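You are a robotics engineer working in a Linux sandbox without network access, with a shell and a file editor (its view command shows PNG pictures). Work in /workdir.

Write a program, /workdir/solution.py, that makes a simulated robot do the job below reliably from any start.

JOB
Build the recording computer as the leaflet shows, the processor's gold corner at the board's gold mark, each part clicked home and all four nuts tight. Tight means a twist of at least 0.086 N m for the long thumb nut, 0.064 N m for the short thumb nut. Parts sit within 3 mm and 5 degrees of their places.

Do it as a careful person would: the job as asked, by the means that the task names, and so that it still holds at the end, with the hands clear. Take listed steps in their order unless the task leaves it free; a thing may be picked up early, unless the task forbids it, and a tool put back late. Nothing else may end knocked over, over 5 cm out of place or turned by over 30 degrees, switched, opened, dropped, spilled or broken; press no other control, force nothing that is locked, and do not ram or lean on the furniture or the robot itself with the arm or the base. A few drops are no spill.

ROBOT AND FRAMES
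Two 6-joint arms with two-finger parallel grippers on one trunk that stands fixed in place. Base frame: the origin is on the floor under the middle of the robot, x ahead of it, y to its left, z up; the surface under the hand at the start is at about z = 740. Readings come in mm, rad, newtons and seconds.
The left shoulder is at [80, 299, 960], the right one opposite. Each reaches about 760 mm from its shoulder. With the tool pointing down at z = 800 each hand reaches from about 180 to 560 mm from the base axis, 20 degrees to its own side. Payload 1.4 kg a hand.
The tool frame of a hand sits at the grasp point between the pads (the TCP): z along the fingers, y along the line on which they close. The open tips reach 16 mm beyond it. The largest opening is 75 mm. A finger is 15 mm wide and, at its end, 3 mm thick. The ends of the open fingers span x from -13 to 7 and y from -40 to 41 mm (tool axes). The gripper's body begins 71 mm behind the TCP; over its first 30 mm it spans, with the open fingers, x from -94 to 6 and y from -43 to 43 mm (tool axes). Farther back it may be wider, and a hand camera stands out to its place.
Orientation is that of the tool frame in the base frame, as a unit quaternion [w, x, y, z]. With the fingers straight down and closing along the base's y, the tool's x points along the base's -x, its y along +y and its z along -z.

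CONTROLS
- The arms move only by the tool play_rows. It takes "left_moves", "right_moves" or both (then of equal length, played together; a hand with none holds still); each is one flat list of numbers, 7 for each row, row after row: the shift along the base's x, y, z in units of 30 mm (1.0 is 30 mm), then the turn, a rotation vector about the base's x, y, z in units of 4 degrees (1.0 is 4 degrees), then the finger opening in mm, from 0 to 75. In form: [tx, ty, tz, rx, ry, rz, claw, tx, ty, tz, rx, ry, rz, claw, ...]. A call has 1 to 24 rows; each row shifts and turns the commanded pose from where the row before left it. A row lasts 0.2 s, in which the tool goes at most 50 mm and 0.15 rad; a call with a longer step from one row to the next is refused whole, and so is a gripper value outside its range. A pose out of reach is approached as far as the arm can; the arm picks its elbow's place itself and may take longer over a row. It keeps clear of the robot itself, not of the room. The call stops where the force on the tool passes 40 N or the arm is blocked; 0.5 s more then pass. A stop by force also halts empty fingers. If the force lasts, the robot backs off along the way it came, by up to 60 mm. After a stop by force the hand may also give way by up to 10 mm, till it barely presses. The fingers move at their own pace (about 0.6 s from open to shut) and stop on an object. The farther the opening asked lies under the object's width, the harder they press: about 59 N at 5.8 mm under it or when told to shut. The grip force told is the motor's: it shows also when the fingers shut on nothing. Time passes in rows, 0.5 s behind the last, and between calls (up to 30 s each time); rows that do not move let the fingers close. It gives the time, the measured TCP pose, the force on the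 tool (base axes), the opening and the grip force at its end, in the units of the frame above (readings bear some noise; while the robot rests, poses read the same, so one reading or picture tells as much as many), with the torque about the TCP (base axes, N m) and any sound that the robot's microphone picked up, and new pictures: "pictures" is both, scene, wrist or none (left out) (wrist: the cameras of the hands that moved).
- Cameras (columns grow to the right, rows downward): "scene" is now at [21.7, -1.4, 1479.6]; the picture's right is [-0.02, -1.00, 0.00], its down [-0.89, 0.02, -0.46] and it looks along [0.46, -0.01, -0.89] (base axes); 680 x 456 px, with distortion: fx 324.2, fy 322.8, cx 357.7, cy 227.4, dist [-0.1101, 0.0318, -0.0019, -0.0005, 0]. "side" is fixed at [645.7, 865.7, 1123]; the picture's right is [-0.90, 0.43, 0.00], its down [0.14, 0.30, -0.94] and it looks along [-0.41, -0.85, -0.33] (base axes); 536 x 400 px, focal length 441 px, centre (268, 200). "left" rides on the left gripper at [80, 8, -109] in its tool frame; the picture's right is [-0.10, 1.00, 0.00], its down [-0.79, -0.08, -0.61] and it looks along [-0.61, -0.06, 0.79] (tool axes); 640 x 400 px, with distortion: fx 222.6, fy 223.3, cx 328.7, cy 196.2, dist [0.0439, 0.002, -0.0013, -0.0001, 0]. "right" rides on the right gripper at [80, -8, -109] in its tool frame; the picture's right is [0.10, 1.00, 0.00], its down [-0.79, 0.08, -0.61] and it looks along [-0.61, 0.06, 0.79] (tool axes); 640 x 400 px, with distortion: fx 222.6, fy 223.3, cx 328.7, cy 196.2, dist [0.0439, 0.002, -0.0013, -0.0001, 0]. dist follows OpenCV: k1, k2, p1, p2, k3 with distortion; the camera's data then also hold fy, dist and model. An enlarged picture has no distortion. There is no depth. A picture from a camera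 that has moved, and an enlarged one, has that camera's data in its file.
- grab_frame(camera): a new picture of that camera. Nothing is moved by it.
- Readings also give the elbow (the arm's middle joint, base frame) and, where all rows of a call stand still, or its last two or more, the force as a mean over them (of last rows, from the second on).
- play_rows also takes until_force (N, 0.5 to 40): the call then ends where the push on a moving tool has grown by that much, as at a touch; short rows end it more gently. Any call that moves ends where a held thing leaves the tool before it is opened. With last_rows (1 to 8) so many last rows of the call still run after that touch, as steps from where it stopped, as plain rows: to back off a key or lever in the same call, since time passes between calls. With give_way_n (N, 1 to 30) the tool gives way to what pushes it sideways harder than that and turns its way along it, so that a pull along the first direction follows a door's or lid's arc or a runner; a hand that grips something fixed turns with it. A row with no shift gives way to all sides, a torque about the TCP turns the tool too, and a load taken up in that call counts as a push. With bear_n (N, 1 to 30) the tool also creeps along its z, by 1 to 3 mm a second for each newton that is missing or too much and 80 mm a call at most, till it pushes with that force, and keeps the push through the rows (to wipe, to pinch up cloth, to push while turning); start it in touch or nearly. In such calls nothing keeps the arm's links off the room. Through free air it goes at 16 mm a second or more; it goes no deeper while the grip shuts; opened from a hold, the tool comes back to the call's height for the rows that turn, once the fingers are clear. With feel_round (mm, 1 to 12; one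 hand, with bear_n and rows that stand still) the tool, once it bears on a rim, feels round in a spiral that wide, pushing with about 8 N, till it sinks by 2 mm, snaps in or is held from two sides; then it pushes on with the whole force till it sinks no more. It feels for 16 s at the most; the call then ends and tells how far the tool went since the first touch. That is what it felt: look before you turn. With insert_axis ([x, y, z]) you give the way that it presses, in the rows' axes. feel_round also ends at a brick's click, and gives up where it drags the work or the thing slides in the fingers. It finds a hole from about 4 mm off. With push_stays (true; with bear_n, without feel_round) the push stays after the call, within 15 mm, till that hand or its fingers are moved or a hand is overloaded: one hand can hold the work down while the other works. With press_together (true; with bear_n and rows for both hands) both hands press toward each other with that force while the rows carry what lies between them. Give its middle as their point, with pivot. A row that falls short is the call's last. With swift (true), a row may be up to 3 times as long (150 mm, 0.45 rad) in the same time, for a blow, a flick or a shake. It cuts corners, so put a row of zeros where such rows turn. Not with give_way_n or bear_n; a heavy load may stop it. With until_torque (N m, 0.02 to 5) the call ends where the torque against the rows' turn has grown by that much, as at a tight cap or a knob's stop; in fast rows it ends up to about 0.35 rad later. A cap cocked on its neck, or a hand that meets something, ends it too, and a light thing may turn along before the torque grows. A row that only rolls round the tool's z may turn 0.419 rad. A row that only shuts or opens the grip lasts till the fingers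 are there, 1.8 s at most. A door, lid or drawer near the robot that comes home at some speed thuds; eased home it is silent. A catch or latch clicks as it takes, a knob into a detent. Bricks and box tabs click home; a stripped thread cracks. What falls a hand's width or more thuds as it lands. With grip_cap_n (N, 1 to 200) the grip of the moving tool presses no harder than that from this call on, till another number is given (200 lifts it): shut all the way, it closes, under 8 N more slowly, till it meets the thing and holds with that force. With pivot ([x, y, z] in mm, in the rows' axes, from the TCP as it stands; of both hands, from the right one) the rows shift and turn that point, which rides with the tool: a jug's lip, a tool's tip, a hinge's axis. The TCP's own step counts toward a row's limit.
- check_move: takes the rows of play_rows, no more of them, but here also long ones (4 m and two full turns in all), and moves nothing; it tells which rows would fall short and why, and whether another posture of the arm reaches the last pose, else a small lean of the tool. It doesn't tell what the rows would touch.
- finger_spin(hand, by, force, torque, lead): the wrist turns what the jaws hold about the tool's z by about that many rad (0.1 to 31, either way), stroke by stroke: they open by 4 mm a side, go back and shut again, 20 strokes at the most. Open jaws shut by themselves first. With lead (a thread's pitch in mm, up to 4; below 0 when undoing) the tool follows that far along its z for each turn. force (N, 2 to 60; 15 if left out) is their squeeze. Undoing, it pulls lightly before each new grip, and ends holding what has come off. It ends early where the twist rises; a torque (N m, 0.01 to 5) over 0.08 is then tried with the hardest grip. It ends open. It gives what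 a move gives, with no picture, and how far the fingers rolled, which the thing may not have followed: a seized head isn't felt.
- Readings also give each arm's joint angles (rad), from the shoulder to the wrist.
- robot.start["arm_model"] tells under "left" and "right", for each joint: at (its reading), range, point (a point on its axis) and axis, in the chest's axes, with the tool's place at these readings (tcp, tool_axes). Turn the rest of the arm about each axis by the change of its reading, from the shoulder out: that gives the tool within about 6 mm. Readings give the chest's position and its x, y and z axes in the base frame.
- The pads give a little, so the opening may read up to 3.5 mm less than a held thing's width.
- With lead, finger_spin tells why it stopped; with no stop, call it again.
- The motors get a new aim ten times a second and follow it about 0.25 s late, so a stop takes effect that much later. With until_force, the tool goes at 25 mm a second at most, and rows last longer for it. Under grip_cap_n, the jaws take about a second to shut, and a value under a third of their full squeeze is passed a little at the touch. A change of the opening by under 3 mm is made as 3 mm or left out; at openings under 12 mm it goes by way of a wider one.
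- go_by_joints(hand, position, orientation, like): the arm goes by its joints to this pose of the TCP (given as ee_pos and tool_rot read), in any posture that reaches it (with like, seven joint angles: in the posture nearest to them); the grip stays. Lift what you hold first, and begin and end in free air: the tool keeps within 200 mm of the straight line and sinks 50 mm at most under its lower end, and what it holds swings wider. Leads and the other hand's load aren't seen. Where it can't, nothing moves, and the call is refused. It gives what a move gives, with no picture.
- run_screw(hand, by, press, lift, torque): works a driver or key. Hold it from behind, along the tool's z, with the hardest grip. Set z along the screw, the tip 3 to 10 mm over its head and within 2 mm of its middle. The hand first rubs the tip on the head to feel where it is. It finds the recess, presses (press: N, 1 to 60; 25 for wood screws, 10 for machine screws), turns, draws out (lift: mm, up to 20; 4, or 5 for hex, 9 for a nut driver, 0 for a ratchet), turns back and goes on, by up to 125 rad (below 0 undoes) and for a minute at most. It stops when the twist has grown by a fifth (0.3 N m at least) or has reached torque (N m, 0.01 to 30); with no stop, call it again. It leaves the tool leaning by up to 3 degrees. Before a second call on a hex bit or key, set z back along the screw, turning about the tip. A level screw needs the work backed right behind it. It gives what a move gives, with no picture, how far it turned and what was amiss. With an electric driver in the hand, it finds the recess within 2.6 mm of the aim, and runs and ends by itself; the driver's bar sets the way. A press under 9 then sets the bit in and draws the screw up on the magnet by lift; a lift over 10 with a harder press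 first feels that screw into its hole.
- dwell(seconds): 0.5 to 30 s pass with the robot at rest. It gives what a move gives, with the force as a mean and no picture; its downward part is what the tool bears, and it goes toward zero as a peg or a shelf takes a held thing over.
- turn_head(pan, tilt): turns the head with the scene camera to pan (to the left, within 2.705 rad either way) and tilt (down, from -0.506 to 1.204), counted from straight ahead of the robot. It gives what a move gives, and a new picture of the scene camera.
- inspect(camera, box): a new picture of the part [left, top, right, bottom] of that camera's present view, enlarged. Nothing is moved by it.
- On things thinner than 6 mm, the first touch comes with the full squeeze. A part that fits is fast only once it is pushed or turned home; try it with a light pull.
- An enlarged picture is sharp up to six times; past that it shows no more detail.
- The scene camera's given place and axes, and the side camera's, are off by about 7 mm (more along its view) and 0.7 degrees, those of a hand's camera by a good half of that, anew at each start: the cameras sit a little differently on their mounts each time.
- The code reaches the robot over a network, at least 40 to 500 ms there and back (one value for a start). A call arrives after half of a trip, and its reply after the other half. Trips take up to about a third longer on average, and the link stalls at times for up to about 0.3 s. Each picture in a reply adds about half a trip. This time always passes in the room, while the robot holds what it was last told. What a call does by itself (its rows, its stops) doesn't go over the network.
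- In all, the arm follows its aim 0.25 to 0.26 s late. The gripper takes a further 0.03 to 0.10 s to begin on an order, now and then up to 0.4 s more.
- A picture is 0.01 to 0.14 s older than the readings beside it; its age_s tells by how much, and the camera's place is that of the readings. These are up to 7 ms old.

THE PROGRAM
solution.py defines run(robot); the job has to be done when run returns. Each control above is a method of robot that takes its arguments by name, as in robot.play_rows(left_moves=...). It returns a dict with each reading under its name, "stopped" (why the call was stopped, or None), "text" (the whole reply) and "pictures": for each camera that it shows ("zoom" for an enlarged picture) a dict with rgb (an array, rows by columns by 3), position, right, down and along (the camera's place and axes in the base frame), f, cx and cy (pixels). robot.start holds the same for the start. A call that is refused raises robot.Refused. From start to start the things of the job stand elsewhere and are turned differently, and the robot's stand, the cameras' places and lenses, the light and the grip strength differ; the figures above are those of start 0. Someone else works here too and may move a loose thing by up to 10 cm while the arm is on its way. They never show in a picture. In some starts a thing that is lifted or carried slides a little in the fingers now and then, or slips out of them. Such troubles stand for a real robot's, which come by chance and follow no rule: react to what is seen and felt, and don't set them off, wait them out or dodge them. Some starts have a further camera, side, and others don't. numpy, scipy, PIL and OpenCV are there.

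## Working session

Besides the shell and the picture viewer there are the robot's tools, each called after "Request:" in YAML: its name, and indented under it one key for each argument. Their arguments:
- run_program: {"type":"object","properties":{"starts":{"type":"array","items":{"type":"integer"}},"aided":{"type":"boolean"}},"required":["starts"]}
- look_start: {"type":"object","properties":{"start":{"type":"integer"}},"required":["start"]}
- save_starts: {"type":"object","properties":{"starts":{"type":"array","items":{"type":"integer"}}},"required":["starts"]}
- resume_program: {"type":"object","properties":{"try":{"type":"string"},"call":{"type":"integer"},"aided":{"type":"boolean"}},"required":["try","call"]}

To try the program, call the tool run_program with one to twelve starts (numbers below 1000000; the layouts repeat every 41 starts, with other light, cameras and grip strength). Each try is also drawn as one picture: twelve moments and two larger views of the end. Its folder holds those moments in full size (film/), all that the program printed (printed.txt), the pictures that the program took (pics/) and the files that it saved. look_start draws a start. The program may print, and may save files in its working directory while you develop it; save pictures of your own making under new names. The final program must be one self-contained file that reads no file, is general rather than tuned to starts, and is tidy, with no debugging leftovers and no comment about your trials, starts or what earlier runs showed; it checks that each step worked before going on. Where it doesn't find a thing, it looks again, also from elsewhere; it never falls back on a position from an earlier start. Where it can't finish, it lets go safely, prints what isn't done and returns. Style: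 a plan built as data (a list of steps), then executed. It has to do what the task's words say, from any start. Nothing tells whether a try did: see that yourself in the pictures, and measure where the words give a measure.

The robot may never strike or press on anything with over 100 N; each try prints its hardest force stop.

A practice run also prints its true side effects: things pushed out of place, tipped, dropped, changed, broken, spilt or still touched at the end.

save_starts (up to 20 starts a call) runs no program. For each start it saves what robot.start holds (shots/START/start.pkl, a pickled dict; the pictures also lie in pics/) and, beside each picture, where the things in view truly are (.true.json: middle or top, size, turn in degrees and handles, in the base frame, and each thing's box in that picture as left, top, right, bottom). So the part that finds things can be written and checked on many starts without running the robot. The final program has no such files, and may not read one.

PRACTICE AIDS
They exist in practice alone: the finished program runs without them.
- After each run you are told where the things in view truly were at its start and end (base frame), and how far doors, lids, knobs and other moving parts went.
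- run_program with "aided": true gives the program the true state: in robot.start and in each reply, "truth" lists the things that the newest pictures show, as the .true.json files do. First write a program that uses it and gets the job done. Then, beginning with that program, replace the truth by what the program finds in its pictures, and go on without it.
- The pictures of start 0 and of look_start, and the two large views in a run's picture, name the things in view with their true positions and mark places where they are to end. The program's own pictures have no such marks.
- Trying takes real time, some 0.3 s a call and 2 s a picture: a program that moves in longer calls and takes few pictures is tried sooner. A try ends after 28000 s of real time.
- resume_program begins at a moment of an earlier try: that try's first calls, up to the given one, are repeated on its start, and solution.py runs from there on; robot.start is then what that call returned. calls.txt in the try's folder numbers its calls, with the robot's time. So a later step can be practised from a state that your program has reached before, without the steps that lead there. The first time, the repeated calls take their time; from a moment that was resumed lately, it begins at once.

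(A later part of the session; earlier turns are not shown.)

Request:
run_program:
  starts: [8,9,10,11,12,13,14,15,16,17,18,19]

```text
start 8: the program ran to its end; ended at 132 s after 108 calls; force stops 0; side effects: rig memory3 is still touched; picture: runs/033_start8/film.png
truly, at the start (base frame, mm): open computer frame middle [442.0, -45.0, 791.0], turned -87.0 degrees; processor middle [606.0, -332.0, 769.0], turned -100.0 degrees; heat sink middle [464.0, -424.0, 760.0], turned 71.0 degrees; long thumb nut middle [404.0, -274.0, 763.0], turned 30.0 degrees; long thumb nut middle [299.0, -288.0, 773.0], turned -81.0 degrees; cooling fan middle [323.0, -526.0, 750.0], turned -27.0 degrees; memory stick middle [584.0, 302.0, 766.0], turned -83.0 degrees; memory stick middle [588.0, 268.0, 766.0], turned -83.0 degrees; memory stick middle [592.0, 236.0, 766.0], turned -83.0 degrees; memory stick middle [595.0, 204.0, 766.0], turned -83.0 degrees; chip cooler middle [487.0, -282.0, 750.0], turned -169.0 degrees; graphics card middle [361.0, 271.0, 780.0], turned -88.0 degrees; sound card middle [302.0, 288.0, 779.0], turned -88.0 degrees; short thumb nut middle [305.0, -379.0, 758.0], turned -85.0 degrees; short thumb nut middle [363.0, -442.0, 748.0], turned 164.0 degrees; drive middle [597.0, -383.0, 795.0], turned -100.0 degrees
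truly, at the end (base frame, mm): open computer frame middle [442.0, -45.0, 791.0], turned -87.0 degrees; processor middle [606.0, -332.0, 769.0], turned -100.0 degrees; heat sink middle [464.0, -424.0, 760.0], turned 71.0 degrees; long thumb nut middle [404.0, -274.0, 763.0], turned 30.0 degrees; long thumb nut middle [299.0, -288.0, 773.0], turned -81.0 degrees; cooling fan middle [323.0, -526.0, 750.0], turned -27.0 degrees; memory stick middle [584.0, 302.0, 766.0], turned -83.0 degrees; memory stick middle [588.0, 268.0, 766.0], turned -83.0 degrees; memory stick middle [592.0, 236.0, 766.0], turned -83.0 degrees; memory stick middle [489.0, -129.0, 791.0], turned -87.0 degrees; chip cooler middle [487.0, -282.0, 750.0], turned -169.0 degrees; graphics card middle [361.0, 271.0, 780.0], turned -88.0 degrees; sound card middle [302.0, 288.0, 779.0], turned -88.0 degrees; short thumb nut middle [305.0, -379.0, 758.0], turned -85.0 degrees; short thumb nut middle [363.0, -442.0, 748.0], turned 164.0 degrees; drive middle [597.0, -383.0, 795.0], turned -100.0 degrees

start 9: the program ran to its end; ended at 307 s after 264 calls; force stops 0; side effects: none; picture: runs/033_start9/film.png
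truly, at the start (base frame, mm): open computer frame middle [417.0, -6.0, 791.0], turned -2.0 degrees; processor middle [537.0, -227.0, 769.0], turned -59.0 degrees; heat sink middle [381.0, -250.0, 760.0], turned -88.0 degrees; long thumb nut middle [313.0, -197.0, 763.0], turned -66.0 degrees; long thumb nut middle [268.0, -234.0, 773.0], turned 125.0 degrees; cooling fan middle [307.0, -457.0, 750.0], turned 74.0 degrees; memory stick middle [462.0, 363.0, 766.0], turned -68.0 degrees; memory stick middle [474.0, 331.0, 766.0], turned -68.0 degrees; memory stick middle [486.0, 301.0, 766.0], turned -68.0 degrees; memory stick middle [498.0, 271.0, 766.0], turned -68.0 degrees; chip cooler middle [373.0, -369.0, 750.0], turned 7.0 degrees; graphics card middle [322.0, 379.0, 780.0], turned -91.0 degrees; sound card middle [377.0, 547.0, 748.0], turned -38.0 degrees; short thumb nut middle [220.0, -296.0, 748.0], turned 89.0 degrees; short thumb nut middle [309.0, -349.0, 748.0], turned -113.0 degrees; drive middle [563.0, -272.0, 795.0], turned -59.0 degrees
truly, at the end (base frame, mm): open computer frame middle [417.0, -6.0, 791.0], turned -2.0 degrees; processor middle [537.0, -227.0, 769.0], turned -59.0 degrees; heat sink middle [381.0, -250.0, 760.0], turned -88.0 degrees; long thumb nut middle [313.0, -197.0, 763.0], turned -66.0 degrees; long thumb nut middle [268.0, -234.0, 773.0], turned 125.0 degrees; cooling fan middle [307.0, -457.0, 750.0], turned 74.0 degrees; memory stick middle [296.0, 40.0, 786.0], turned 178.0 degrees; memory stick middle [318.0, 39.0, 786.0], turned 178.0 degrees; memory stick middle [482.0, 35.0, 786.0], turned 178.0 degrees; memory stick middle [504.0, 33.0, 786.0], turned 178.0 degrees; chip cooler middle [373.0, -369.0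, 750.0], turned 7.0 degrees; graphics card middle [322.0, 379.0, 780.0], turned -91.0 degrees; sound card middle [377.0, 547.0, 748.0], turned -38.0 degrees; short thumb nut middle [220.0, -296.0, 748.0], turned 89.0 degrees; short thumb nut middle [309.0, -349.0, 748.0], turned -113.0 degrees; drive middle [563.0, -272.0, 795.0], turned -59.0 degrees

start 10: the program ran to its end; ended at 413 s after 264 calls; force stops 0; side effects: none; picture: runs/033_start10/film.png
truly, at the start (base frame, mm): open computer frame middle [407.0, 41.0, 791.0], turned -88.0 degrees; processor middle [519.0, -271.0, 769.0], turned -115.0 degrees; heat sink middle [358.0, -226.0, 760.0], turned -86.0 degrees; long thumb nut middle [285.0, -201.0, 763.0], turned -28.0 degrees; long thumb nut middle [189.0, -264.0, 773.0], turned -97.0 degrees; cooling fan middle [361.0, -378.0, 750.0], turned -102.0 degrees; memory stick middle [506.0, 419.0, 766.0], turned -92.0 degrees; memory stick middle [504.0, 385.0, 766.0], turned -92.0 degrees; memory stick middle [503.0, 353.0, 766.0], turned -92.0 degrees; memory stick middle [502.0, 321.0, 766.0], turned -92.0 degrees; chip cooler middle [206.0, -114.0, 750.0], turned 141.0 degrees; graphics card middle [361.0, 427.0, 752.0], turned 96.0 degrees; sound card middle [220.0, 395.0, 779.0], turned -94.0 degrees; short thumb nut middle [275.0, -251.0, 748.0], turned -171.0 degrees; short thumb nut middle [274.0, -354.0, 748.0], turned -40.0 degrees; drive middle [496.0, -318.0, 795.0], turned -115.0 degrees
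truly, at the end (base frame, mm): open computer frame middle [407.0, 41.0, 791.0], turned -88.0 degrees; processor middle [519.0, -271.0, 769.0], turned -115.0 degrees; heat sink middle [358.0, -226.0, 760.0], turned -86.0 degrees; long thumb nut middle [285.0, -201.0, 763.0], turned -28.0 degrees; long thumb nut middle [189.0, -264.0, 773.0], turned -97.0 degrees; cooling fan middle [361.0, -378.0, 750.0], turned -102.0 degrees; memory stick middle [444.0, 164.0, 787.0], turned -88.0 degrees; memory stick middle [445.0, 142.0, 787.0], turned -88.0 degrees; memory stick middle [452.0, -22.0, 786.0], turned -88.0 degrees; memory stick middle [453.0, -44.0, 786.0], turned -88.0 degrees; chip cooler middle [206.0, -114.0, 750.0], turned 141.0 degrees; graphics card middle [361.0, 427.0, 752.0], turned 96.0 degrees; sound card middle [220.0, 395.0, 779.0], turned -94.0 degrees; short thumb nut middle [275.0, -251.0, 748.0], turned -171.0 degrees; short thumb nut middle [274.0, -354.0, 748.0], turned -40.0 degrees; drive middle [496.0, -318.0, 795.0], turned -115.0 degrees

start 11: the program ran to its end; ended at 462 s after 357 calls; force stops 0; side effects: none; picture: runs/033_start11/film.png
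truly, at the start (base frame, mm): open computer frame middle [328.0, -29.0, 791.0], turned -86.0 degrees; processor middle [478.0, -280.0, 769.0], turned -89.0 degrees; heat sink middle [298.0, -328.0, 760.0], turned -93.0 degrees; long thumb nut middle [237.0, -256.0, 763.0], turned -170.0 degrees; long thumb nut middle [210.0, -328.0, 773.0], turned 102.0 degrees; cooling fan middle [332.0, -510.0, 750.0], turned 132.0 degrees; memory stick middle [420.0, 335.0, 766.0], turned -86.0 degrees; memory stick middle [422.0, 301.0, 766.0], turned -86.0 degrees; memory stick middle [424.0, 269.0, 766.0], turned -86.0 degrees; memory stick middle [426.0, 237.0, 766.0], turned -86.0 degrees; chip cooler middle [516.0, -91.0, 750.0], turned 58.0 degrees; graphics card middle [276.0, 298.0, 780.0], turned -89.0 degrees; sound card middle [216.0, 316.0, 779.0], turned -89.0 degrees; short thumb nut middle [184.0, -397.0, 758.0], turned -95.0 degrees; short thumb nut middle [382.0, -417.0, 748.0], turned 20.0 degrees; drive middle [479.0, -332.0, 795.0], turned -89.0 degrees
truly, at the end (base frame, mm): open computer frame middle [328.0, -29.0, 791.0], turned -86.0 degrees; processor middle [478.0, -280.0, 769.0], turned -89.0 degrees; heat sink middle [298.0, -328.0, 760.0], turned -93.0 degrees; long thumb nut middle [237.0, -256.0, 763.0], turned -170.0 degrees; long thumb nut middle [210.0, -328.0, 773.0], turned 102.0 degrees; cooling fan middle [332.0, -510.0, 750.0], turned 132.0 degrees; memory stick middle [361.0, 96.0, 787.0], turned -86.0 degrees; memory stick middle [362.0, 74.0, 786.0], turned -86.0 degrees; memory stick middle [374.0, -90.0, 786.0], turned -86.0 degrees; memory stick middle [375.0, -111.0, 786.0], turned -86.0 degrees; chip cooler middle [516.0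, -91.0, 750.0], turned 58.0 degrees; graphics card middle [276.0, 298.0, 780.0], turned -89.0 degrees; sound card middle [216.0, 316.0, 779.0], turned -89.0 degrees; short thumb nut middle [184.0, -397.0, 758.0], turned -95.0 degrees; short thumb nut middle [382.0, -417.0, 748.0], turned 20.0 degrees; drive middle [479.0, -332.0, 795.0], turned -89.0 degrees

start 12: the program ran to its end; ended at 301 s after 229 calls; force stops 0; side effects: none; picture: runs/033_start12/film.png
truly, at the start (base frame, mm): open computer frame middle [310.0, 71.0, 791.0], turned -99.0 degrees; processor middle [546.0, -223.0, 769.0], turned -103.0 degrees; heat sink middle [330.0, -208.0, 760.0], turned 75.0 degrees; long thumb nut middle [245.0, -167.0, 763.0], turned -100.0 degrees; long thumb nut middle [184.0, -273.0, 773.0], turned -92.0 degrees; cooling fan middle [390.0, -340.0, 750.0], turned -38.0 degrees; memory stick middle [468.0, 419.0, 766.0], turned -87.0 degrees; memory stick middle [470.0, 384.0, 766.0], turned -87.0 degrees; memory stick middle [471.0, 353.0, 766.0], turned -87.0 degrees; memory stick middle [473.0, 321.0, 766.0], turned -87.0 degrees; chip cooler middle [289.0, -451.0, 750.0], turned 99.0 degrees; graphics card middle [279.0, 389.0, 780.0], turned -99.0 degrees; sound card middle [219.0, 533.0, 756.0], turned -80.0 degrees; short thumb nut middle [266.0, -363.0, 748.0], turned -81.0 degrees; drive middle [534.0, -274.0, 795.0], turned -103.0 degrees; drive middle [527.0, -309.0, 795.0], turned -103.0 degrees
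truly, at the end (base frame, mm): open computer frame middle [310.0, 71.0, 791.0], turned -99.0 degrees; processor middle [546.0, -223.0, 769.0], turned -103.0 degrees; heat sink middle [330.0, -208.0, 760.0], turned 75.0 degrees; long thumb nut middle [245.0, -167.0, 763.0], turned -100.0 degrees; long thumb nut middle [184.0, -273.0, 773.0], turned -92.0 degrees; cooling fan middle [390.0, -340.0, 750.0], turned -38.0 degrees; memory stick middle [338.0, -21.0, 786.0], turned -99.0 degrees; memory stick middle [341.0, 1.0, 786.0], turned -99.0 degrees; memory stick middle [368.0, 163.0, 786.0], turned -99.0 degrees; memory stick middle [371.0, 184.0, 787.0], turned -99.0 degrees; chip cooler middle [289.0, -451.0, 750.0], turned 99.0 degrees; graphics card middle [279.0, 389.0, 780.0], turned -99.0 degrees; sound card middle [219.0, 533.0, 756.0], turned -80.0 degrees; short thumb nut middle [266.0, -363.0, 748.0], turned -81.0 degrees; drive middle [534.0, -274.0, 795.0], turned -103.0 degrees; drive middle [527.0, -309.0, 795.0], turned -103.0 degrees

start 13: the program ran to its end; ended at 239 s after 153 calls; force stops 0; side effects: rig memory3 is still touched; picture: runs/033_start13/film.png
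truly, at the start (base frame, mm): open computer frame middle [458.0, -27.0, 791.0], turned -82.0 degrees; processor middle [600.0, -338.0, 769.0], turned -71.0 degrees; heat sink middle [419.0, -330.0, 760.0], turned -102.0 degrees; long thumb nut middle [278.0, -129.0, 763.0], turned 158.0 degrees; long thumb nut middle [300.0, -384.0, 773.0], turned -90.0 degrees; cooling fan middle [514.0, -509.0, 750.0], turned 139.0 degrees; memory stick middle [496.0, 332.0, 766.0], turned -89.0 degrees; memory stick middle [496.0, 297.0, 766.0], turned -89.0 degrees; memory stick middle [497.0, 265.0, 766.0], turned -89.0 degrees; memory stick middle [497.0, 233.0, 766.0], turned -89.0 degrees; chip cooler middle [367.0, -512.0, 750.0], turned 33.0 degrees; graphics card middle [364.0, 314.0, 780.0], turned -84.0 degrees; sound card middle [304.0, 328.0, 779.0], turned -84.0 degrees; short thumb nut middle [516.0, -300.0, 748.0], turned 77.0 degrees; short thumb nut middle [255.0, -493.0, 749.0], turned -91.0 degrees; drive middle [617.0, -387.0, 795.0], turned -71.0 degrees
truly, at the end (base frame, mm): open computer frame middle [458.0, -27.0, 791.0], turned -82.0 degrees; processor middle [600.0, -338.0, 769.0], turned -71.0 degrees; heat sink middle [419.0, -330.0, 760.0], turned -102.0 degrees; long thumb nut middle [278.0, -129.0, 763.0], turned 158.0 degrees; long thumb nut middle [300.0, -384.0, 773.0], turned -90.0 degrees; cooling fan middle [514.0, -509.0, 750.0], turned 139.0 degrees; memory stick middle [496.0, 332.0, 766.0], turned -89.0 degrees; memory stick middle [496.0, 297.0, 766.0], turned -89.0 degrees; memory stick middle [497.0, 265.0, 766.0], turned -89.0 degrees; memory stick middle [513.0, -105.0, 822.0], turned -82.0 degrees; chip cooler middle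 [367.0, -512.0, 750.0], turned 33.0 degrees; graphics card middle [364.0, 314.0, 780.0], turned -84.0 degrees; sound card middle [304.0, 328.0, 779.0], turned -84.0 degrees; short thumb nut middle [516.0, -300.0, 748.0], turned 77.0 degrees; short thumb nut middle [255.0, -493.0, 749.0], turned -91.0 degrees; drive middle [617.0, -387.0, 795.0], turned -71.0 degrees

start 14: the program ran to its end; ended at 399 s after 346 calls; force stops 0; side effects: none; picture: runs/033_start14/film.png
truly, at the start (base frame, mm): open computer frame middle [516.0, 158.0, 791.0], turned -78.0 degrees; processor middle [672.0, -164.0, 769.0], turned -79.0 degrees; heat sink middle [536.0, -135.0, 760.0], turned 86.0 degrees; long thumb nut middle [447.0, -130.0, 763.0], turned -101.0 degrees; long thumb nut middle [402.0, -165.0, 763.0], turned 142.0 degrees; cooling fan middle [418.0, -337.0, 750.0], turned 68.0 degrees; memory stick middle [564.0, 492.0, 766.0], turned -89.0 degrees; memory stick middle [565.0, 458.0, 766.0], turned -89.0 degrees; memory stick middle [565.0, 426.0, 766.0], turned -89.0 degrees; memory stick middle [566.0, 394.0, 766.0], turned -89.0 degrees; chip cooler middle [508.0, -281.0, 750.0], turned 64.0 degrees; graphics card middle [607.0, 601.0, 752.0], turned -178.0 degrees; sound card middle [316.0, 529.0, 760.0], turned 25.0 degrees; short thumb nut middle [319.0, -139.0, 749.0], turned -98.0 degrees; short thumb nut middle [346.0, -231.0, 758.0], turned 127.0 degrees; drive middle [682.0, -215.0, 795.0], turned -79.0 degrees
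truly, at the end (base frame, mm): open computer frame middle [516.0, 158.0, 791.0], turned -78.0 degrees; processor middle [672.0, -164.0, 769.0], turned -79.0 degrees; heat sink middle [536.0, -135.0, 760.0], turned 86.0 degrees; long thumb nut middle [447.0, -130.0, 763.0], turned -101.0 degrees; long thumb nut middle [402.0, -165.0, 763.0], turned 142.0 degrees; cooling fan middle [418.0, -337.0, 750.0], turned 68.0 degrees; memory stick middle [532.0, 286.0, 786.0], turned -79.0 degrees; memory stick middle [537.0, 264.0, 786.0], turned -79.0 degrees; memory stick middle [570.0, 104.0, 786.0], turned -78.0 degrees; memory stick middle [574.0, 82.0, 786.0], turned -78.0 degrees; chip cooler middle [508.0, -281.0, 750.0], turned 64.0 degrees; graphics card middle [607.0, 601.0, 752.0], turned -178.0 degrees; sound card middle [316.0, 529.0, 760.0], turned 25.0 degrees; short thumb nut middle [319.0, -139.0, 749.0], turned -98.0 degrees; short thumb nut middle [346.0, -231.0, 758.0], turned 127.0 degrees; drive middle [682.0, -215.0, 795.0], turned -79.0 degrees

start 15: the program ran to its end; ended at 523 s after 470 calls; force stops 0; side effects: rig memory1 is still touched; picture: runs/033_start15/film.png
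truly, at the start (base frame, mm): open computer frame middle [455.0, 14.0, 791.0], turned -80.0 degrees; processor middle [481.0, -280.0, 769.0], turned -88.0 degrees; heat sink middle [368.0, -278.0, 760.0], turned -101.0 degrees; long thumb nut middle [232.0, -141.0, 763.0], turned 68.0 degrees; long thumb nut middle [299.0, -279.0, 763.0], turned 41.0 degrees; cooling fan middle [409.0, -472.0, 750.0], turned -51.0 degrees; memory stick middle [515.0, 373.0, 766.0], turned -102.0 degrees; memory stick middle [508.0, 340.0, 766.0], turned -102.0 degrees; memory stick middle [501.0, 309.0, 766.0], turned -102.0 degrees; memory stick middle [495.0, 277.0, 766.0], turned -102.0 degrees; chip cooler middle [605.0, -411.0, 750.0], turned -74.0 degrees; graphics card middle [250.0, 174.0, 758.0], turned 173.0 degrees; sound card middle [271.0, 359.0, 779.0], turned -81.0 degrees; short thumb nut middle [268.0, -349.0, 758.0], turned -74.0 degrees; short thumb nut middle [335.0, -476.0, 748.0], turned 101.0 degrees; drive middle [483.0, -332.0, 795.0], turned -88.0 degrees
truly, at the end (base frame, mm): open computer frame middle [455.0, 14.0, 791.0], turned -80.0 degrees; processor middle [481.0, -280.0, 769.0], turned -88.0 degrees; heat sink middle [368.0, -278.0, 760.0], turned -101.0 degrees; long thumb nut middle [232.0, -141.0, 763.0], turned 68.0 degrees; long thumb nut middle [299.0, -279.0, 763.0], turned 41.0 degrees; cooling fan middle [409.0, -472.0, 750.0], turned -51.0 degrees; memory stick middle [510.0, -64.0, 786.0], turned -80.0 degrees; memory stick middle [475.0, 142.0, 799.0], turned -80.0 degrees; memory stick middle [479.0, 120.0, 786.0], turned -81.0 degrees; memory stick middle [507.0, -42.0, 786.0], turned -80.0 degrees; chip cooler middle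 [605.0, -411.0, 750.0], turned -74.0 degrees; graphics card middle [249.0, 174.0, 758.0], turned 173.0 degrees; sound card middle [271.0, 359.0, 779.0], turned -81.0 degrees; short thumb nut middle [268.0, -349.0, 758.0], turned -74.0 degrees; short thumb nut middle [335.0, -476.0, 748.0], turned 101.0 degrees; drive middle [483.0, -332.0, 795.0], turned -88.0 degrees

start 16: the program ran to its end; ended at 475 s after 395 calls; force stops 0; side effects: none; picture: runs/033_start16/film.png
truly, at the start (base frame, mm): open computer frame middle [359.0, 123.0, 791.0], turned -93.0 degrees; processor middle [494.0, -262.0, 769.0], turned -104.0 degrees; heat sink middle [359.0, -140.0, 760.0], turned -177.0 degrees; long thumb nut middle [254.0, -113.0, 763.0], turned 85.0 degrees; long thumb nut middle [340.0, -213.0, 763.0], turned 43.0 degrees; cooling fan middle [249.0, -408.0, 750.0], turned 129.0 degrees; memory stick middle [547.0, 456.0, 766.0], turned -105.0 degrees; memory stick middle [538.0, 423.0, 766.0], turned -105.0 degrees; memory stick middle [529.0, 392.0, 766.0], turned -105.0 degrees; memory stick middle [521.0, 361.0, 766.0], turned -105.0 degrees; chip cooler middle [555.0, 127.0, 750.0], turned 164.0 degrees; graphics card middle [343.0, 478.0, 780.0], turned -84.0 degrees; sound card middle [283.0, 491.0, 779.0], turned -84.0 degrees; short thumb nut middle [386.0, -261.0, 748.0], turned -146.0 degrees; short thumb nut middle [333.0, -272.0, 748.0], turned -156.0 degrees; drive middle [481.0, -312.0, 795.0], turned -104.0 degrees
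truly, at the end (base frame, mm): open computer frame middle [359.0, 123.0, 791.0], turned -93.0 degrees; processor middle [494.0, -262.0, 769.0], turned -104.0 degrees; heat sink middle [359.0, -140.0, 760.0], turned -177.0 degrees; long thumb nut middle [254.0, -113.0, 763.0], turned 85.0 degrees; long thumb nut middle [340.0, -213.0, 763.0], turned 43.0 degrees; cooling fan middle [249.0, -408.0, 750.0], turned 129.0 degrees; memory stick middle [397.0, 35.0, 786.0], turned -93.0 degrees; memory stick middle [398.0, 57.0, 786.0], turned -93.0 degrees; memory stick middle [406.0, 221.0, 786.0], turned -93.0 degrees; memory stick middle [407.0, 243.0, 786.0], turned -93.0 degrees; chip cooler middle [555.0, 127.0, 750.0], turned 164.0 degrees; graphics card middle [343.0, 478.0, 780.0], turned -84.0 degrees; sound card middle [283.0, 491.0, 779.0], turned -84.0 degrees; short thumb nut middle [386.0, -261.0, 748.0], turned -146.0 degrees; short thumb nut middle [333.0, -272.0, 748.0], turned -156.0 degrees; drive middle [481.0, -312.0, 795.0], turned -104.0 degrees

start 17: the program ran to its end; ended at 325 s after 250 calls; force stops 0; side effects: none; picture: runs/033_start17/film.png
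truly, at the start (base frame, mm): open computer frame middle [398.0, 140.0, 791.0], turned 85.0 degrees; processor middle [550.0, -190.0, 769.0], turned -106.0 degrees; heat sink middle [376.0, -145.0, 760.0], turned -106.0 degrees; long thumb nut middle [276.0, -115.0, 773.0], turned -165.0 degrees; long thumb nut middle [257.0, -168.0, 773.0], turned -98.0 degrees; cooling fan middle [314.0, -364.0, 750.0], turned 126.0 degrees; memory stick middle [535.0, 470.0, 766.0], turned -94.0 degrees; memory stick middle [533.0, 435.0, 766.0], turned -94.0 degrees; memory stick middle [531.0, 403.0, 766.0], turned -94.0 degrees; memory stick middle [528.0, 372.0, 766.0], turned -94.0 degrees; chip cooler middle [484.0, -375.0, 750.0], turned -68.0 degrees; graphics card middle [300.0, 524.0, 780.0], turned -85.0 degrees; sound card middle [295.0, 398.0, 756.0], turned -175.0 degrees; short thumb nut middle [249.0, -217.0, 758.0], turned -98.0 degrees; short thumb nut middle [330.0, -260.0, 748.0], turned 131.0 degrees; drive middle [536.0, -240.0, 795.0], turned -106.0 degrees
truly, at the end (base frame, mm): open computer frame middle [398.0, 140.0, 791.0], turned 85.0 degrees; processor middle [550.0, -190.0, 769.0], turned -106.0 degrees; heat sink middle [376.0, -145.0, 760.0], turned -106.0 degrees; long thumb nut middle [276.0, -115.0, 773.0], turned -165.0 degrees; long thumb nut middle [257.0, -168.0, 773.0], turned -98.0 degrees; cooling fan middle [314.0, -364.0, 750.0], turned 126.0 degrees; memory stick middle [346.0, 22.0, 786.0], turned -95.0 degrees; memory stick middle [348.0, 44.0, 786.0], turned -95.0 degrees; memory stick middle [361.0, 207.0, 786.0], turned -95.0 degrees; memory stick middle [363.0, 229.0, 786.0], turned -95.0 degrees; chip cooler middle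 [484.0, -375.0, 750.0], turned -68.0 degrees; graphics card middle [300.0, 524.0, 780.0], turned -85.0 degrees; sound card middle [295.0, 398.0, 756.0], turned -175.0 degrees; short thumb nut middle [249.0, -217.0, 758.0], turned -98.0 degrees; short thumb nut middle [330.0, -260.0, 748.0], turned 131.0 degrees; drive middle [536.0, -240.0, 795.0], turned -106.0 degrees

start 18: the program ran to its end; ended at 261 s after 178 calls; force stops 0; side effects: rig memory0 is still touched; picture: runs/033_start18/film.png
truly, at the start (base frame, mm): open computer frame middle [508.0, 31.0, 791.0], turned 167.0 degrees; processor middle [573.0, -275.0, 769.0], turned -93.0 degrees; heat sink middle [472.0, -235.0, 760.0], turned -96.0 degrees; long thumb nut middle [334.0, -205.0, 773.0], turned -88.0 degrees; long thumb nut middle [335.0, -255.0, 773.0], turned -88.0 degrees; cooling fan middle [425.0, -444.0, 750.0], turned -128.0 degrees; memory stick middle [622.0, 351.0, 766.0], turned -117.0 degrees; memory stick middle [606.0, 321.0, 766.0], turned -117.0 degrees; memory stick middle [592.0, 292.0, 766.0], turned -117.0 degrees; memory stick middle [577.0, 264.0, 766.0], turned -117.0 degrees; chip cooler middle [588.0, -202.0, 750.0], turned -172.0 degrees; graphics card middle [412.0, 339.0, 780.0], turned -95.0 degrees; sound card middle [355.0, 363.0, 779.0], turned -95.0 degrees; short thumb nut middle [398.0, -250.0, 748.0], turned -162.0 degrees; short thumb nut middle [393.0, -355.0, 748.0], turned -82.0 degrees; drive middle [570.0, -327.0, 795.0], turned -93.0 degrees
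truly, at the end (base frame, mm): open computer frame middle [508.0, 31.0, 791.0], turned 167.0 degrees; processor middle [573.0, -275.0, 769.0], turned -93.0 degrees; heat sink middle [472.0, -235.0, 760.0], turned -96.0 degrees; long thumb nut middle [334.0, -205.0, 773.0], turned -88.0 degrees; long thumb nut middle [335.0, -255.0, 773.0], turned -88.0 degrees; cooling fan middle [425.0, -444.0, 750.0], turned -128.0 degrees; memory stick middle [612.0, -38.0, 821.0], turned 166.0 degrees; memory stick middle [606.0, 321.0, 766.0], turned -117.0 degrees; memory stick middle [592.0, 292.0, 766.0], turned -117.0 degrees; memory stick middle [577.0, 264.0, 766.0], turned -117.0 degrees; chip cooler middle [588.0, -202.0, 750.0], turned -172.0 degrees; graphics card middle [412.0, 339.0, 780.0], turned -95.0 degrees; sound card middle [355.0, 363.0, 779.0], turned -95.0 degrees; short thumb nut middle [398.0, -250.0, 748.0], turned -162.0 degrees; short thumb nut middle [393.0, -355.0, 748.0], turned -82.0 degrees; drive middle [570.0, -327.0, 795.0], turned -93.0 degrees

start 19: the program ran to its end; ended at 389 s after 262 calls; force stops 1, the hardest at 48 N; side effects: none; picture: runs/033_start19/film.png
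truly, at the start (base frame, mm): open computer frame middle [368.0, 26.0, 791.0], turned -96.0 degrees; processor middle [549.0, -284.0, 769.0], turned -102.0 degrees; heat sink middle [397.0, -290.0, 760.0], turned 39.0 degrees; long thumb nut middle [228.0, -278.0, 773.0], turned 179.0 degrees; long thumb nut middle [251.0, -318.0, 773.0], turned -87.0 degrees; cooling fan middle [643.0, -176.0, 750.0], turned -111.0 degrees; memory stick middle [475.0, 349.0, 766.0], turned -90.0 degrees; memory stick middle [475.0, 315.0, 766.0], turned -90.0 degrees; memory stick middle [475.0, 283.0, 766.0], turned -90.0 degrees; memory stick middle [475.0, 251.0, 766.0], turned -90.0 degrees; chip cooler middle [547.0, -494.0, 750.0], turned 47.0 degrees; graphics card middle [305.0, 349.0, 780.0], turned -81.0 degrees; sound card middle [541.0, 461.0, 748.0], turned 148.0 degrees; short thumb nut middle [290.0, -339.0, 749.0], turned 97.0 degrees; short thumb nut middle [360.0, -410.0, 748.0], turned 65.0 degrees; drive middle [539.0, -335.0, 795.0], turned -102.0 degrees
truly, at the end (base frame, mm): open computer frame middle [368.0, 26.0, 791.0], turned -96.0 degrees; processor middle [549.0, -284.0, 769.0], turned -102.0 degrees; heat sink middle [397.0, -290.0, 760.0], turned 39.0 degrees; long thumb nut middle [228.0, -278.0, 773.0], turned 179.0 degrees; long thumb nut middle [251.0, -318.0, 773.0], turned -87.0 degrees; cooling fan middle [643.0, -176.0, 750.0], turned -111.0 degrees; memory stick middle [476.0, 345.0, 766.0], turned -90.0 degrees; memory stick middle [403.0, -42.0, 786.0], turned -96.0 degrees; memory stick middle [421.0, 121.0, 786.0], turned -96.0 degrees; memory stick middle [423.0, 143.0, 786.0], turned -96.0 degrees; chip cooler middle [547.0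, -494.0, 750.0], turned 47.0 degrees; graphics card middle [305.0, 349.0, 780.0], turned -81.0 degrees; sound card middle [541.0, 461.0, 748.0], turned 148.0 degrees; short thumb nut middle [290.0, -339.0, 749.0], turned 97.0 degrees; short thumb nut middle [360.0, -410.0, 748.0], turned 65.0 degrees; drive middle [539.0, -335.0, 795.0], turned -102.0 degrees
```

```bash
cd /workdir; for s in 8 9 10 11 12 13 14 15 16 17 18 19; do echo -n "$s: "; grep -E "RESULT|TROUBLE" runs/033_start$s/log.txt | sed -E 's/ @.*//; s/RESULT //; s/heard: snap/OK/; s/tilt /t/' | tr '\n' ';'; echo; done; cat runs/033_start*/log.txt | grep RESULT | awk '{n[$2]++; if($0~/snap/) k[$2]++} END{for(v in n) print v,k[v],n[v]}'
```

```text
8: TROUBLE the memory stick has turned in the hand;
9: slant5 0 t14 OK;wig 0 t15 OK;slant3 0 t0;slant3 1 t3 OK;wig 0 t0 OK;
10: wig 0 t15 OK;slant3 0 t15;slant3 1 t17 OK;wig 0 t0 OK;slant5 0 t0 OK;
11: slant3 0 t15;slant3 1 t17 OK;wig 0 t15 OK;slant5 0 t0;slant5 1 t4;wig 2 t2 OK;wig 0 t0 OK;
12: wig 0 t0 OK;slant5 0 t0 OK;wig 0 t1 OK;slant3 0 t1 OK;
13: slant5 0 t43;slant5 1 t39;TROUBLE the memory stick has turned in the hand;
14: wig 0 t30;wig 1 t33;slant3 2 t36 OK;slant3 0 t30 OK;wig 0 t15 OK;slant5 0 t30;slant5 1 t27 OK;
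15: slant3 0 t30 OK;wig 0 t29;wig 1 t30;slant5 2 t31;slant5 3 t32 OK;slant5 0 t0 OK;wig 0 t3;wig 1 t3;slant3 2 t3;slant3 3 t3;
16: wig 0 t1;wig 1 t3 OK;slant5 0 t0;slant5 1 t3;wig 2 t1 OK;wig 0 t15 OK;slant3 0 t15;slant3 1 t16;wig 2 t12 OK;
17: slant5 0 t0;slant5 1 t2 OK;wig 0 t0 OK;slant3 0 t15 OK;wig 0 t15 OK;
18: wig 0 t46;wig 1 t43;slant3 2 t41;TROUBLE the memory stick has turned in the hand;
19: slant3 0 t0 OK;wig 0 t0 OK;slant5 0 t15 OK;TROUBLE the memory stick was not caught;
slant3 9 17
slant5 8 17
wig 17 26
```

```bash
cd /workdir; for s in 9 11 16 17; do echo "== $s"; grep -E "  st |RESULT|hold" runs/033_start$s/log.txt | awk '/  st /{buf=buf"\n"$0} /hold/{h=$0} /RESULT/{ if($0!~/snap/) print h buf; buf=""}' | grep -vE "f(11|19|27) " | cut -c1-100; done | head -90
```

```text
== 9
  hold 0.80 0.84 [-0.0 0.0 -0.2|-0.0 0.0 0.1] [0.0 0.2 -0.2|0.1 0.0 0.7]
  st slant3 over   x +0.2 +0.2 y -2.3 h 9.0 16.5 F +1 +1 -2 T +0.03 off -0
  st slant3 down   x -0.2 -0.6 y -3.8 h 1.9 9.6 F -3 -3 +1 T -0.00 off -0
  st slant3 slide  x +1.3 +0.7 y +0.8 h 1.5 8.2 F -2 -4 -0 T -0.10 off -0
  st slant3 level  x +0.5 -0.5 y +0.4 h 4.3 5.6 F +1 +4 +6 T -0.60 off -0
  st slant3 f7     x +0.6 -0.4 y +0.0 h 3.5 4.4 F -0 +2 +10 T -0.51 off -0
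  st slant3 f15    x +0.1 -0.9 y -0.2 h 2.8 3.3 F -2 +0 +15 T -0.29 off -0
  st slant3 f23    x -0.2 -1.1 y -0.5 h 1.2 1.3 F +0 +2 +23 T -0.30 off -0
  st slant3 f31    x -1.7 -2.5 y -2.2 h -0.8 -0.1 F +0 +2 +28 T +0.01 off -0
== 11
  hold 0.81 0.83 [0.0 -0.0 -0.3|-0.0 0.2 -0.0] [0.0 -0.3 -0.3|-0.5 0.1 0.4]
  st slant3 over   x +0.4 -0.3 y -2.0 h 8.9 15.8 F +8 -4 -1 T +0.03 off 1
  st slant3 down   x +0.5 -0.1 y -2.6 h 1.2 8.3 F -1 +1 -0 T -0.01 off 1
  st slant3 slide  x +0.9 +0.0 y +0.3 h 1.4 8.6 F -1 -2 -2 T -0.04 off 1
  st slant3 level  x +1.6 +1.6 y +1.2 h 2.7 4.5 F -4 +2 +6 T -0.46 off 1
  st slant3 f7     x +0.6 +0.9 y -0.4 h 2.5 3.8 F -5 +3 +9 T -0.49 off 1
  st slant3 f15    x +1.6 +1.4 y -1.3 h 0.0 1.5 F +2 -2 +14 T -0.19 off 1
  st slant3 f23    x +2.4 +2.4 y -2.1 h -2.3 -0.9 F -1 +2 +21 T -0.37 off 1
  st slant3 f31    x +5.2 +5.1 y -3.6 h -5.3 -3.4 F -2 +2 +27 T -0.30 off 1
  hold 0.78 0.79 [0.1 0.0 -0.2|-0.1 0.1 -0.1] [0.1 -0.5 -0.2|0.2 0.0 -3.1]
  st slant5 over   x -0.5 -0.0 y -3.1 h 8.8 16.2 F +0 -3 -0 T +0.02 off -0
  st slant5 down   x -0.0 +0.5 y -4.1 h 1.9 9.8 F +1 -0 +0 T -0.03 off -0
  st slant5 slide  x +0.6 +0.7 y +0.7 h 1.3 7.7 F -0 -2 +1 T -0.06 off -0
  st slant5 level  x +1.4 +1.1 y +1.4 h 3.6 3.8 F +4 -6 +5 T -0.33 off -0
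  st slant5 f7     x +0.7 +0.7 y +0.5 h 3.8 3.5 F -2 +4 +11 T -0.46 off -0
  st slant5 f15    x +1.2 +1.3 y +0.3 h 2.2 1.6 F +2 -2 +18 T -0.34 off -0
  st slant5 f23    x +1.5 +1.5 y +1.0 h 0.4 -0.4 F +1 -2 +23 T +0.34 off -0
  st slant5 f31    x +2.3 +2.9 y -1.2 h -1.4 -1.7 F +1 +1 +27 T -0.17 off -0
  hold 0.76 0.77 [-0.0 0.5 0.0|0.2 0.0 -0.4] [-0.0 0.7 0.0|0.3 -0.0 -0.6]
  st slant5 over   x -0.2 +0.2 y -2.6 h 7.7 15.1 F -0 +0 -1 T +0.02 off -0
  st slant5 down   x -0.5 -0.1 y -2.6 h 1.8 9.2 F +0 +0 +1 T +0.05 off -0
  st slant5 slide  x -0.3 +0.0 y +2.6 h 2.7 8.3 F +0 -3 +1 T -0.09 off -0
  st slant5 level  x -0.6 +0.5 y +2.9 h 4.6 4.4 F +1 +1 +9 T -0.64 off -0
  st slant5 f7     x -0.5 +0.6 y +2.9 h 4.5 4.3 F +1 +0 +11 T -0.62 off -0
  st slant5 f15    x +0.9 +2.2 y +1.7 h 2.9 2.6 F +0 +1 +18 T -0.59 off -0
  st slant5 f23    x +2.0 +3.3 y +1.4 h 1.3 1.1 F -0 +1 +23 T -0.51 off -0
  st slant5 f31    x +3.2 +4.5 y +3.2 h -0.2 -0.9 F -2 -3 +29 T +0.15 off -0
== 16
  hold 0.75 0.74 [-0.1 0.3 -0.1|-0.1 0.1 0.1] [-0.1 0.4 -0.2|-0.0 0.1 0.2]
  st wig down   x -0.6 -0.3 y -1.5 h 5.6 6.3 F +1 -0 +3 T +0.02 off -0
  st wig f3     x -0.4 -0.4 y -0.0 h 4.2 5.1 F -0 -3 +6 T +0.07 off -0
  st wig f6     x -0.2 -0.2 y -1.1 h 3.9 4.4 F +0 +2 +10 T -0.19 off -0
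  st wig f9     x -0.4 -0.4 y -0.5 h 3.3 3.2 F -0 +1 +11 T -0.16 off -0
  st wig f13    x -0.1 -0.2 y +0.2 h 2.0 1.0 F -1 +2 +17 T -0.18 off -0
  st wig f17    x -0.0 -0.3 y +1.8 h 1.0 0.2 F -1 -5 +12 T +0.57 off -0
  st wig f21    x +0.4 -0.0 y +0.6 h 0.7 -0.9 F -1 +0 +19 T +0.17 off -0
  st wig f25    x +0.7 +0.4 y +1.8 h -0.4 -1.1 F -2 -3 +21 T +0.62 off -0
  st wig f29    x +1.0 +0.6 y -0.7 h -1.7 -2.3 F -1 -1 +26 T +0.31 off -0
  hold 0.76 0.76 [-0.1 0.0 -0.1|-0.1 0.0 0.6] [-0.1 0.0 -0.1|-0.2 0.1 0.8]
  st slant5 over   x -0.4 -0.2 y -2.3 h 8.5 15.7 F -0 -0 -0 T +0.02 off 1
  st slant5 down   x -0.1 +0.0 y -3.8 h 1.8 9.1 F +0 +0 +1 T -0.00 off 1
  st slant5 slide  x +0.0 -0.1 y +1.1 h 1.6 7.6 F -0 -1 +0 T -0.12 off 1
  st slant5 level  x +0.1 +0.0 y +0.9 h 3.4 4.1 F +1 -1 +6 T -0.35 off 1
  st slant5 f7     x -0.2 -0.2 y +0.4 h 3.2 3.2 F +1 -4 +9 T -0.16 off 1
  st slant5 f15    x -0.1 -0.1 y +0.7 h 2.2 1.9 F -0 -4 +12 T -0.14 off 1
  st slant5 f23    x +0.1 +0.2 y +0.9 h 0.6 -0.6 F -0 +3 +20 T -0.09 off 1
  st slant5 f31    x +0.3 +0.3 y +0.9 h -0.2 -2.1 F +1 -3 +28 T +0.61 off 1
  hold 0.75 0.75 [-0.1 0.0 -0.0|-0.1 -0.1 0.4] [-0.0 0.1 -0.1|-0.1 -0.0 0.7]
  st slant5 over   x +0.4 +0.0 y -2.6 h 9.1 16.2 F -0 +5 +0 T -0.03 off -2
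  st slant5 down   x +0.5 +0.1 y -2.2 h 1.3 7.9 F -0 +0 +1 T +0.03 off -2
  st slant5 slide  x +1.1 +0.8 y +1.7 h 0.7 7.2 F -1 -8 +3 T +0.26 off -2
  st slant5 level  x +0.7 +0.3 y +2.7 h 3.4 3.2 F -0 -1 +9 T -0.55 off -2
  st slant5 f7     x +0.8 +0.4 y +2.7 h 3.7 2.4 F -1 +1 +12 T -0.53 off -2
  st slant5 f15    x +0.9 +0.5 y +2.4 h 2.7 1.5 F -1 +0 +18 T -0.63 off -2
  st slant5 f23    x +1.9 +1.8 y +3.5 h 1.1 -0.1 F -0 -2 +24 T +0.02 off -2
  st slant5 f31    x +1.9 +1.9 y +3.7 h -0.1 -1.9 F -0 +1 +27 T -0.64 off -2
  hold 0.85 0.86 [-0.1 -0.5 0.0|-0.3 -0.0 0.2] [-0.0 -1.3 -0.0|-0.5 0.0 -1.3]
  st slant3 over   x -0.0 +0.1 y -2.6 h 8.1 15.7 F +0 -1 -0 T +0.05 off -1
  st slant3 down   x +0.1 +0.5 y -2.1 h 3.4 11.1 F +0 -1 +2 T -0.03 off -1
  st slant3 slide  x +0.6 +0.7 y +0.1 h 2.4 10.0 F -1 -2 +3 T -0.10 off -1
  st slant3 level  x +0.3 +1.2 y +1.2 h 5.6 5.8 F -1 +0 +7 T -0.42 off -1
  st slant3 f7     x +0.6 +1.3 y +0.8 h 5.0 4.5 F +0 +1 +13 T -0.37 off -1
  st slant3 f15    x +1.2 +1.8 y +0.6 h 3.3 2.5 F +2 -3 +15 T -0.05 off -1
  st slant3 f23    x +2.5 +3.0 y +1.0 h 1.8 0.2 F +1 -2 +23 T +0.37 off -1
  st slant3 f31    x +4.9 +5.5 y -2.5 h -3.0 -2.7 F +1 -2 +27 T +0.47 off -1
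  hold 0.83 0.84 [0.0 1.2 0.0|1.5 0.1 -0.4] [0.0 1.8 0.1|1.9 0.1 -0.1]
  st slant3 over   x +0.4 +0.5 y -3.2 h 8.5 15.4 F +3 +2 -1 T +0.01 off 0
  st slant3 down   x -0.0 -0.1 y -2.5 h 2.9 9.8 F +1 +0 +4 T -0.23 off 0
  st slant3 slide  x -0.0 -0.4 y +0.1 h 1.6 9.1 F +1 -2 +3 T -0.13 off 0
  st slant3 level  x +0.1 +0.2 y +1.5 h 3.8 5.0 F +1 +3 +10 T -0.50 off 0
  st slant3 f7     x +1.1 +1.0 y +1.4 h 3.5 3.9 F +2 +3 +14 T -0.53 off 0
  st slant3 f15    x +1.9 +2.0 y +1.8 h 2.4 2.6 F -1 +1 +20 T -0.56 off 0
  st slant3 f23    x +3.8 +4.0 y +4.2 h 0.0 -0.7 F -2 +0 +25 T -0.29 off 0
  st slant3 f31    x +5.3 +5.6 y +5.8 h -2.7 -4.5 F -1 +1 +27 T -0.41 off 0
== 17
  hold 0.75 0.75 [-0.2 0.1 -0.1|-0.1 0.0 -0.0] [-0.2 0.1 -0.1|-0.1 0.1 0.0]
  st slant5 over   x -0.3 -0.4 y -2.4 h 8.0 15.2 F -0 +2 -1 T +0.02 off 0
  st slant5 down   x +0.5 +0.4 y -3.2 h 1.7 9.2 F +0 -1 +0 T -0.04 off 0
  st slant5 slide  x +0.2 -0.1 y +1.1 h 1.5 8.5 F -0 +0 +1 T -0.20 off 0
```

```bash
cd /workdir; for s in 14 15 16 18; do echo "== $s"; grep -E "  st |RESULT|hold" runs/033_start$s/log.txt | awk '/  st /{buf=buf"\n"$0} /hold/{h=$0} /RESULT/{ if($0!~/snap/ && $0~/wig/) print h buf; buf=""}' | grep -vE "f(17|25) " | cut -c1-100; done | head -90
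```

```text
== 14
  hold 0.83 0.83 [0.5 -0.1 -0.3|0.1 -0.0 0.1] [0.5 -0.2 -0.3|-0.0 -0.0 0.2]
  st wig down   x +0.8 +0.2 y +0.5 h 4.7 4.3 F +5 +7 +3 T +0.07 off -0
  st wig f3     x -0.3 -1.2 y +0.4 h 3.5 2.9 F -3 -4 +7 T +0.32 off -0
  st wig f6     x -0.3 -0.9 y -0.0 h 1.5 1.6 F -4 -5 +7 T +0.29 off -0
  st wig f9     x -0.4 -0.6 y -0.3 h 1.2 0.8 F -4 -3 +8 T +0.01 off -0
  st wig f13    x -0.1 -0.0 y +0.7 h -0.4 -0.3 F -1 -3 +12 T -0.02 off -0
  st wig f21    x +1.8 +2.1 y +2.2 h -2.4 -3.6 F +1 +2 +19 T -0.24 off -0
  st wig f29    x +3.1 +3.1 y +5.2 h -5.3 -7.6 F -2 -4 +23 T +0.13 off -0
  hold 0.82 0.83 [0.1 0.0 -0.1|0.0 0.0 0.1] [0.1 -0.0 -0.1|-0.0 -0.0 -0.0]
  st wig down   x -1.5 -1.2 y -0.4 h 6.5 5.9 F +1 -1 +2 T -0.08 off 0
  st wig f3     x -1.4 -1.0 y -0.7 h 5.7 4.7 F -4 +5 +6 T -0.43 off 0
  st wig f6     x -0.6 -0.0 y -1.8 h 1.8 2.1 F -2 +3 +3 T +0.19 off 0
  st wig f9     x +0.8 +1.3 y -3.0 h 0.7 1.8 F -4 +4 +7 T -0.25 off 0
  st wig f13    x +1.0 +1.5 y -3.5 h -1.2 -0.1 F +3 -5 +11 T +0.39 off 0
  st wig f21    x +3.1 +3.5 y -4.8 h -3.4 -2.9 F +1 +0 +20 T -0.04 off 0
  st wig f29    x +4.1 +4.6 y -7.8 h -8.0 -5.7 F +2 -2 +24 T +0.47 off 0
== 15
  hold 0.77 0.77 [0.1 -0.2 0.0|-0.1 0.1 0.2] [0.1 -1.5 -0.1|-1.0 0.2 -0.7]
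  st wig down   x -0.1 -0.6 y +0.8 h 5.5 5.0 F -3 -2 +3 T +0.13 off 2
  st wig f3     x +0.5 -0.1 y +1.7 h 4.8 4.0 F +3 +3 +2 T +0.04 off 2
  st wig f6     x +0.4 -0.6 y +4.4 h 3.4 1.2 F -3 -4 +8 T +0.45 off 2
  st wig f9     x +1.1 +0.5 y +3.4 h 1.1 -0.2 F +4 +3 +8 T -0.09 off 2
  st wig f13    x -0.0 -0.8 y +5.0 h 1.2 -0.4 F -4 -4 +12 T +0.31 off 2
  st wig f21    x +2.2 +1.9 y +6.7 h -1.4 -4.0 F +1 +3 +18 T -0.43 off 2
  st wig f29    x +3.6 +3.1 y +9.3 h -3.7 -8.6 F -3 -2 +25 T +0.33 off 2
  hold 0.79 0.83 [-0.0 0.5 -0.2|-0.4 0.0 -1.0] [0.1 0.9 -0.1|0.1 0.1 -2.2]
  st wig down   x +0.2 +0.3 y -1.8 h 4.3 4.3 F -3 +3 +2 T -0.19 off -2
  st wig f3     x -1.2 -0.4 y -3.4 h 2.8 3.5 F -1 +1 +5 T -0.27 off -2
  st wig f6     x -1.1 -0.3 y -3.9 h 1.1 1.5 F +1 -2 +7 T -0.12 off -2
  st wig f9     x -0.4 -0.3 y -3.4 h 0.2 1.1 F +4 -3 +7 T +0.18 off -2
  st wig f13    x +1.3 +1.2 y -3.4 h -0.5 -0.2 F -4 +2 +12 T -0.22 off -2
  st wig f21    x +2.0 +2.1 y -5.7 h -4.4 -2.5 F +2 -1 +20 T +0.04 off -2
  st wig f29    x +3.8 +3.8 y -6.7 h -7.8 -5.2 F +1 -2 +23 T +0.52 off -2
  hold 0.78 0.78 [0.2 0.1 -0.1|0.1 -0.2 0.2] [0.2 0.2 -0.1|0.1 -0.2 0.5]
  st wig down   x -0.2 +1.1 y -0.2 h 8.1 7.6 F -0 -0 +4 T -0.07 off -1
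  st wig f3     x -0.2 +1.2 y +0.6 h 6.3 5.8 F +2 +5 +7 T +0.02 off -1
  st wig f6     x -0.0 +0.3 y -0.7 h 5.8 4.6 F +2 +3 +7 T -0.01 off -1
  st wig f9     x -0.2 +0.2 y +0.4 h 4.6 3.3 F +3 +3 +10 T +0.05 off -1
  st wig f13    x -0.5 +0.1 y +0.2 h 2.9 2.9 F -1 -5 +17 T +0.33 off -1
  st wig f21    x -0.4 +0.3 y -0.4 h 0.4 0.5 F +1 +1 +23 T -0.27 off -1
  st wig f29    x -0.0 +0.8 y +1.0 h -1.1 -1.2 F -1 -2 +25 T +0.26 off -1
  hold 0.76 0.77 [0.0 0.1 0.1|-0.7 -0.0 -0.8] [0.1 1.8 0.0|1.0 -0.1 -0.2]
  st wig down   x +0.8 +0.1 y +1.2 h 6.6 6.7 F -3 +6 +6 T +0.01 off 0
  st wig f3     x +0.4 +0.1 y +0.3 h 3.8 4.6 F +3 -7 +2 T +0.27 off 0
  st wig f6     x +0.2 -0.1 y +0.3 h 4.0 3.9 F -2 +8 +6 T -0.39 off 0
  st wig f9     x +0.3 -0.1 y +1.5 h 3.0 2.6 F -1 +4 +12 T +0.02 off 0
  st wig f13    x +0.7 +0.3 y +0.7 h 2.5 2.3 F +2 -4 +12 T +0.25 off 0
  st wig f21    x +0.0 -0.4 y +1.0 h 0.4 1.1 F +0 -0 +21 T +0.29 off 0
  st wig f29    x +1.7 +1.1 y -0.8 h -2.0 -0.9 F +2 +1 +27 T +0.02 off 0
== 16
  hold 0.75 0.74 [-0.1 0.3 -0.1|-0.1 0.1 0.1] [-0.1 0.4 -0.2|-0.0 0.1 0.2]
  st wig down   x -0.6 -0.3 y -1.5 h 5.6 6.3 F +1 -0 +3 T +0.02 off -0
  st wig f3     x -0.4 -0.4 y -0.0 h 4.2 5.1 F -0 -3 +6 T +0.07 off -0
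  st wig f6     x -0.2 -0.2 y -1.1 h 3.9 4.4 F +0 +2 +10 T -0.19 off -0
  st wig f9     x -0.4 -0.4 y -0.5 h 3.3 3.2 F -0 +1 +11 T -0.16 off -0
  st wig f13    x -0.1 -0.2 y +0.2 h 2.0 1.0 F -1 +2 +17 T -0.18 off -0
  st wig f21    x +0.4 -0.0 y +0.6 h 0.7 -0.9 F -1 +0 +19 T +0.17 off -0
  st wig f29    x +1.0 +0.6 y -0.7 h -1.7 -2.3 F -1 -1 +26 T +0.31 off -0
== 18
  hold 0.77 0.77 [-0.1 -0.0 -0.0|-0.2 0.1 0.2] [-0.1 -0.0 -0.0|-0.2 0.1 0.2]
  st wig down   x -0.5 -0.7 y -0.9 h 5.9 6.6 F -9 +5 +2 T -0.03 off 10
  st wig f3     x -0.9 -1.3 y -1.5 h 4.8 6.6 F +6 -2 +4 T -0.01 off 10
  st wig f6     x -1.2 -1.6 y -1.0 h 3.2 5.5 F +6 -3 +7 T -0.07 off 10
  st wig f9     x -1.7 -1.6 y +1.0 h 1.3 2.5 F -2 +1 +9 T -0.27 off 10
  st wig f13    x -3.2 -3.2 y +1.1 h -0.8 -0.2 F +3 -1 +13 T -0.27 off 10
  st wig f21    x -5.2 -5.0 y +4.3 h -4.6 -5.7 F +1 -1 +19 T +0.08 off 10
  st wig f29    x -7.4 -7.6 y +4.6 h -7.1 -9.1 F +3 -1 +25 T +0.10 off 10
  hold 0.76 0.76 [0.0 -0.1 -0.1|-0.5 0.0 0.5] [0.0 -0.1 -0.1|-0.5 0.0 0.5]
  st wig down   x -0.4 -0.9 y -1.3 h 6.1 6.9 F +3 -1 +2 T +0.02 off 10
  st wig f3     x -1.3 -2.0 y -1.8 h 4.9 5.7 F -5 +2 +3 T -0.15 off 10
  st wig f6     x -1.7 -2.5 y -1.5 h 3.0 4.4 F -5 +2 +5 T -0.11 off 10
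  st wig f9     x -2.1 -2.9 y -1.2 h 1.6 3.1 F +6 -4 +9 T -0.15 off 10
  st wig f13    x -3.9 -4.4 y +0.3 h -1.2 -0.2 F +4 -2 +12 T -0.20 off 10
  st wig f21    x -5.6 -5.9 y +3.5 h -4.9 -6.0 F +4 -2 +19 T +0.21 off 10
  st wig f29    x -7.1 -7.3 y +4.4 h -7.5 -9.0 F +3 -2 +24 T -0.24 off 10
```

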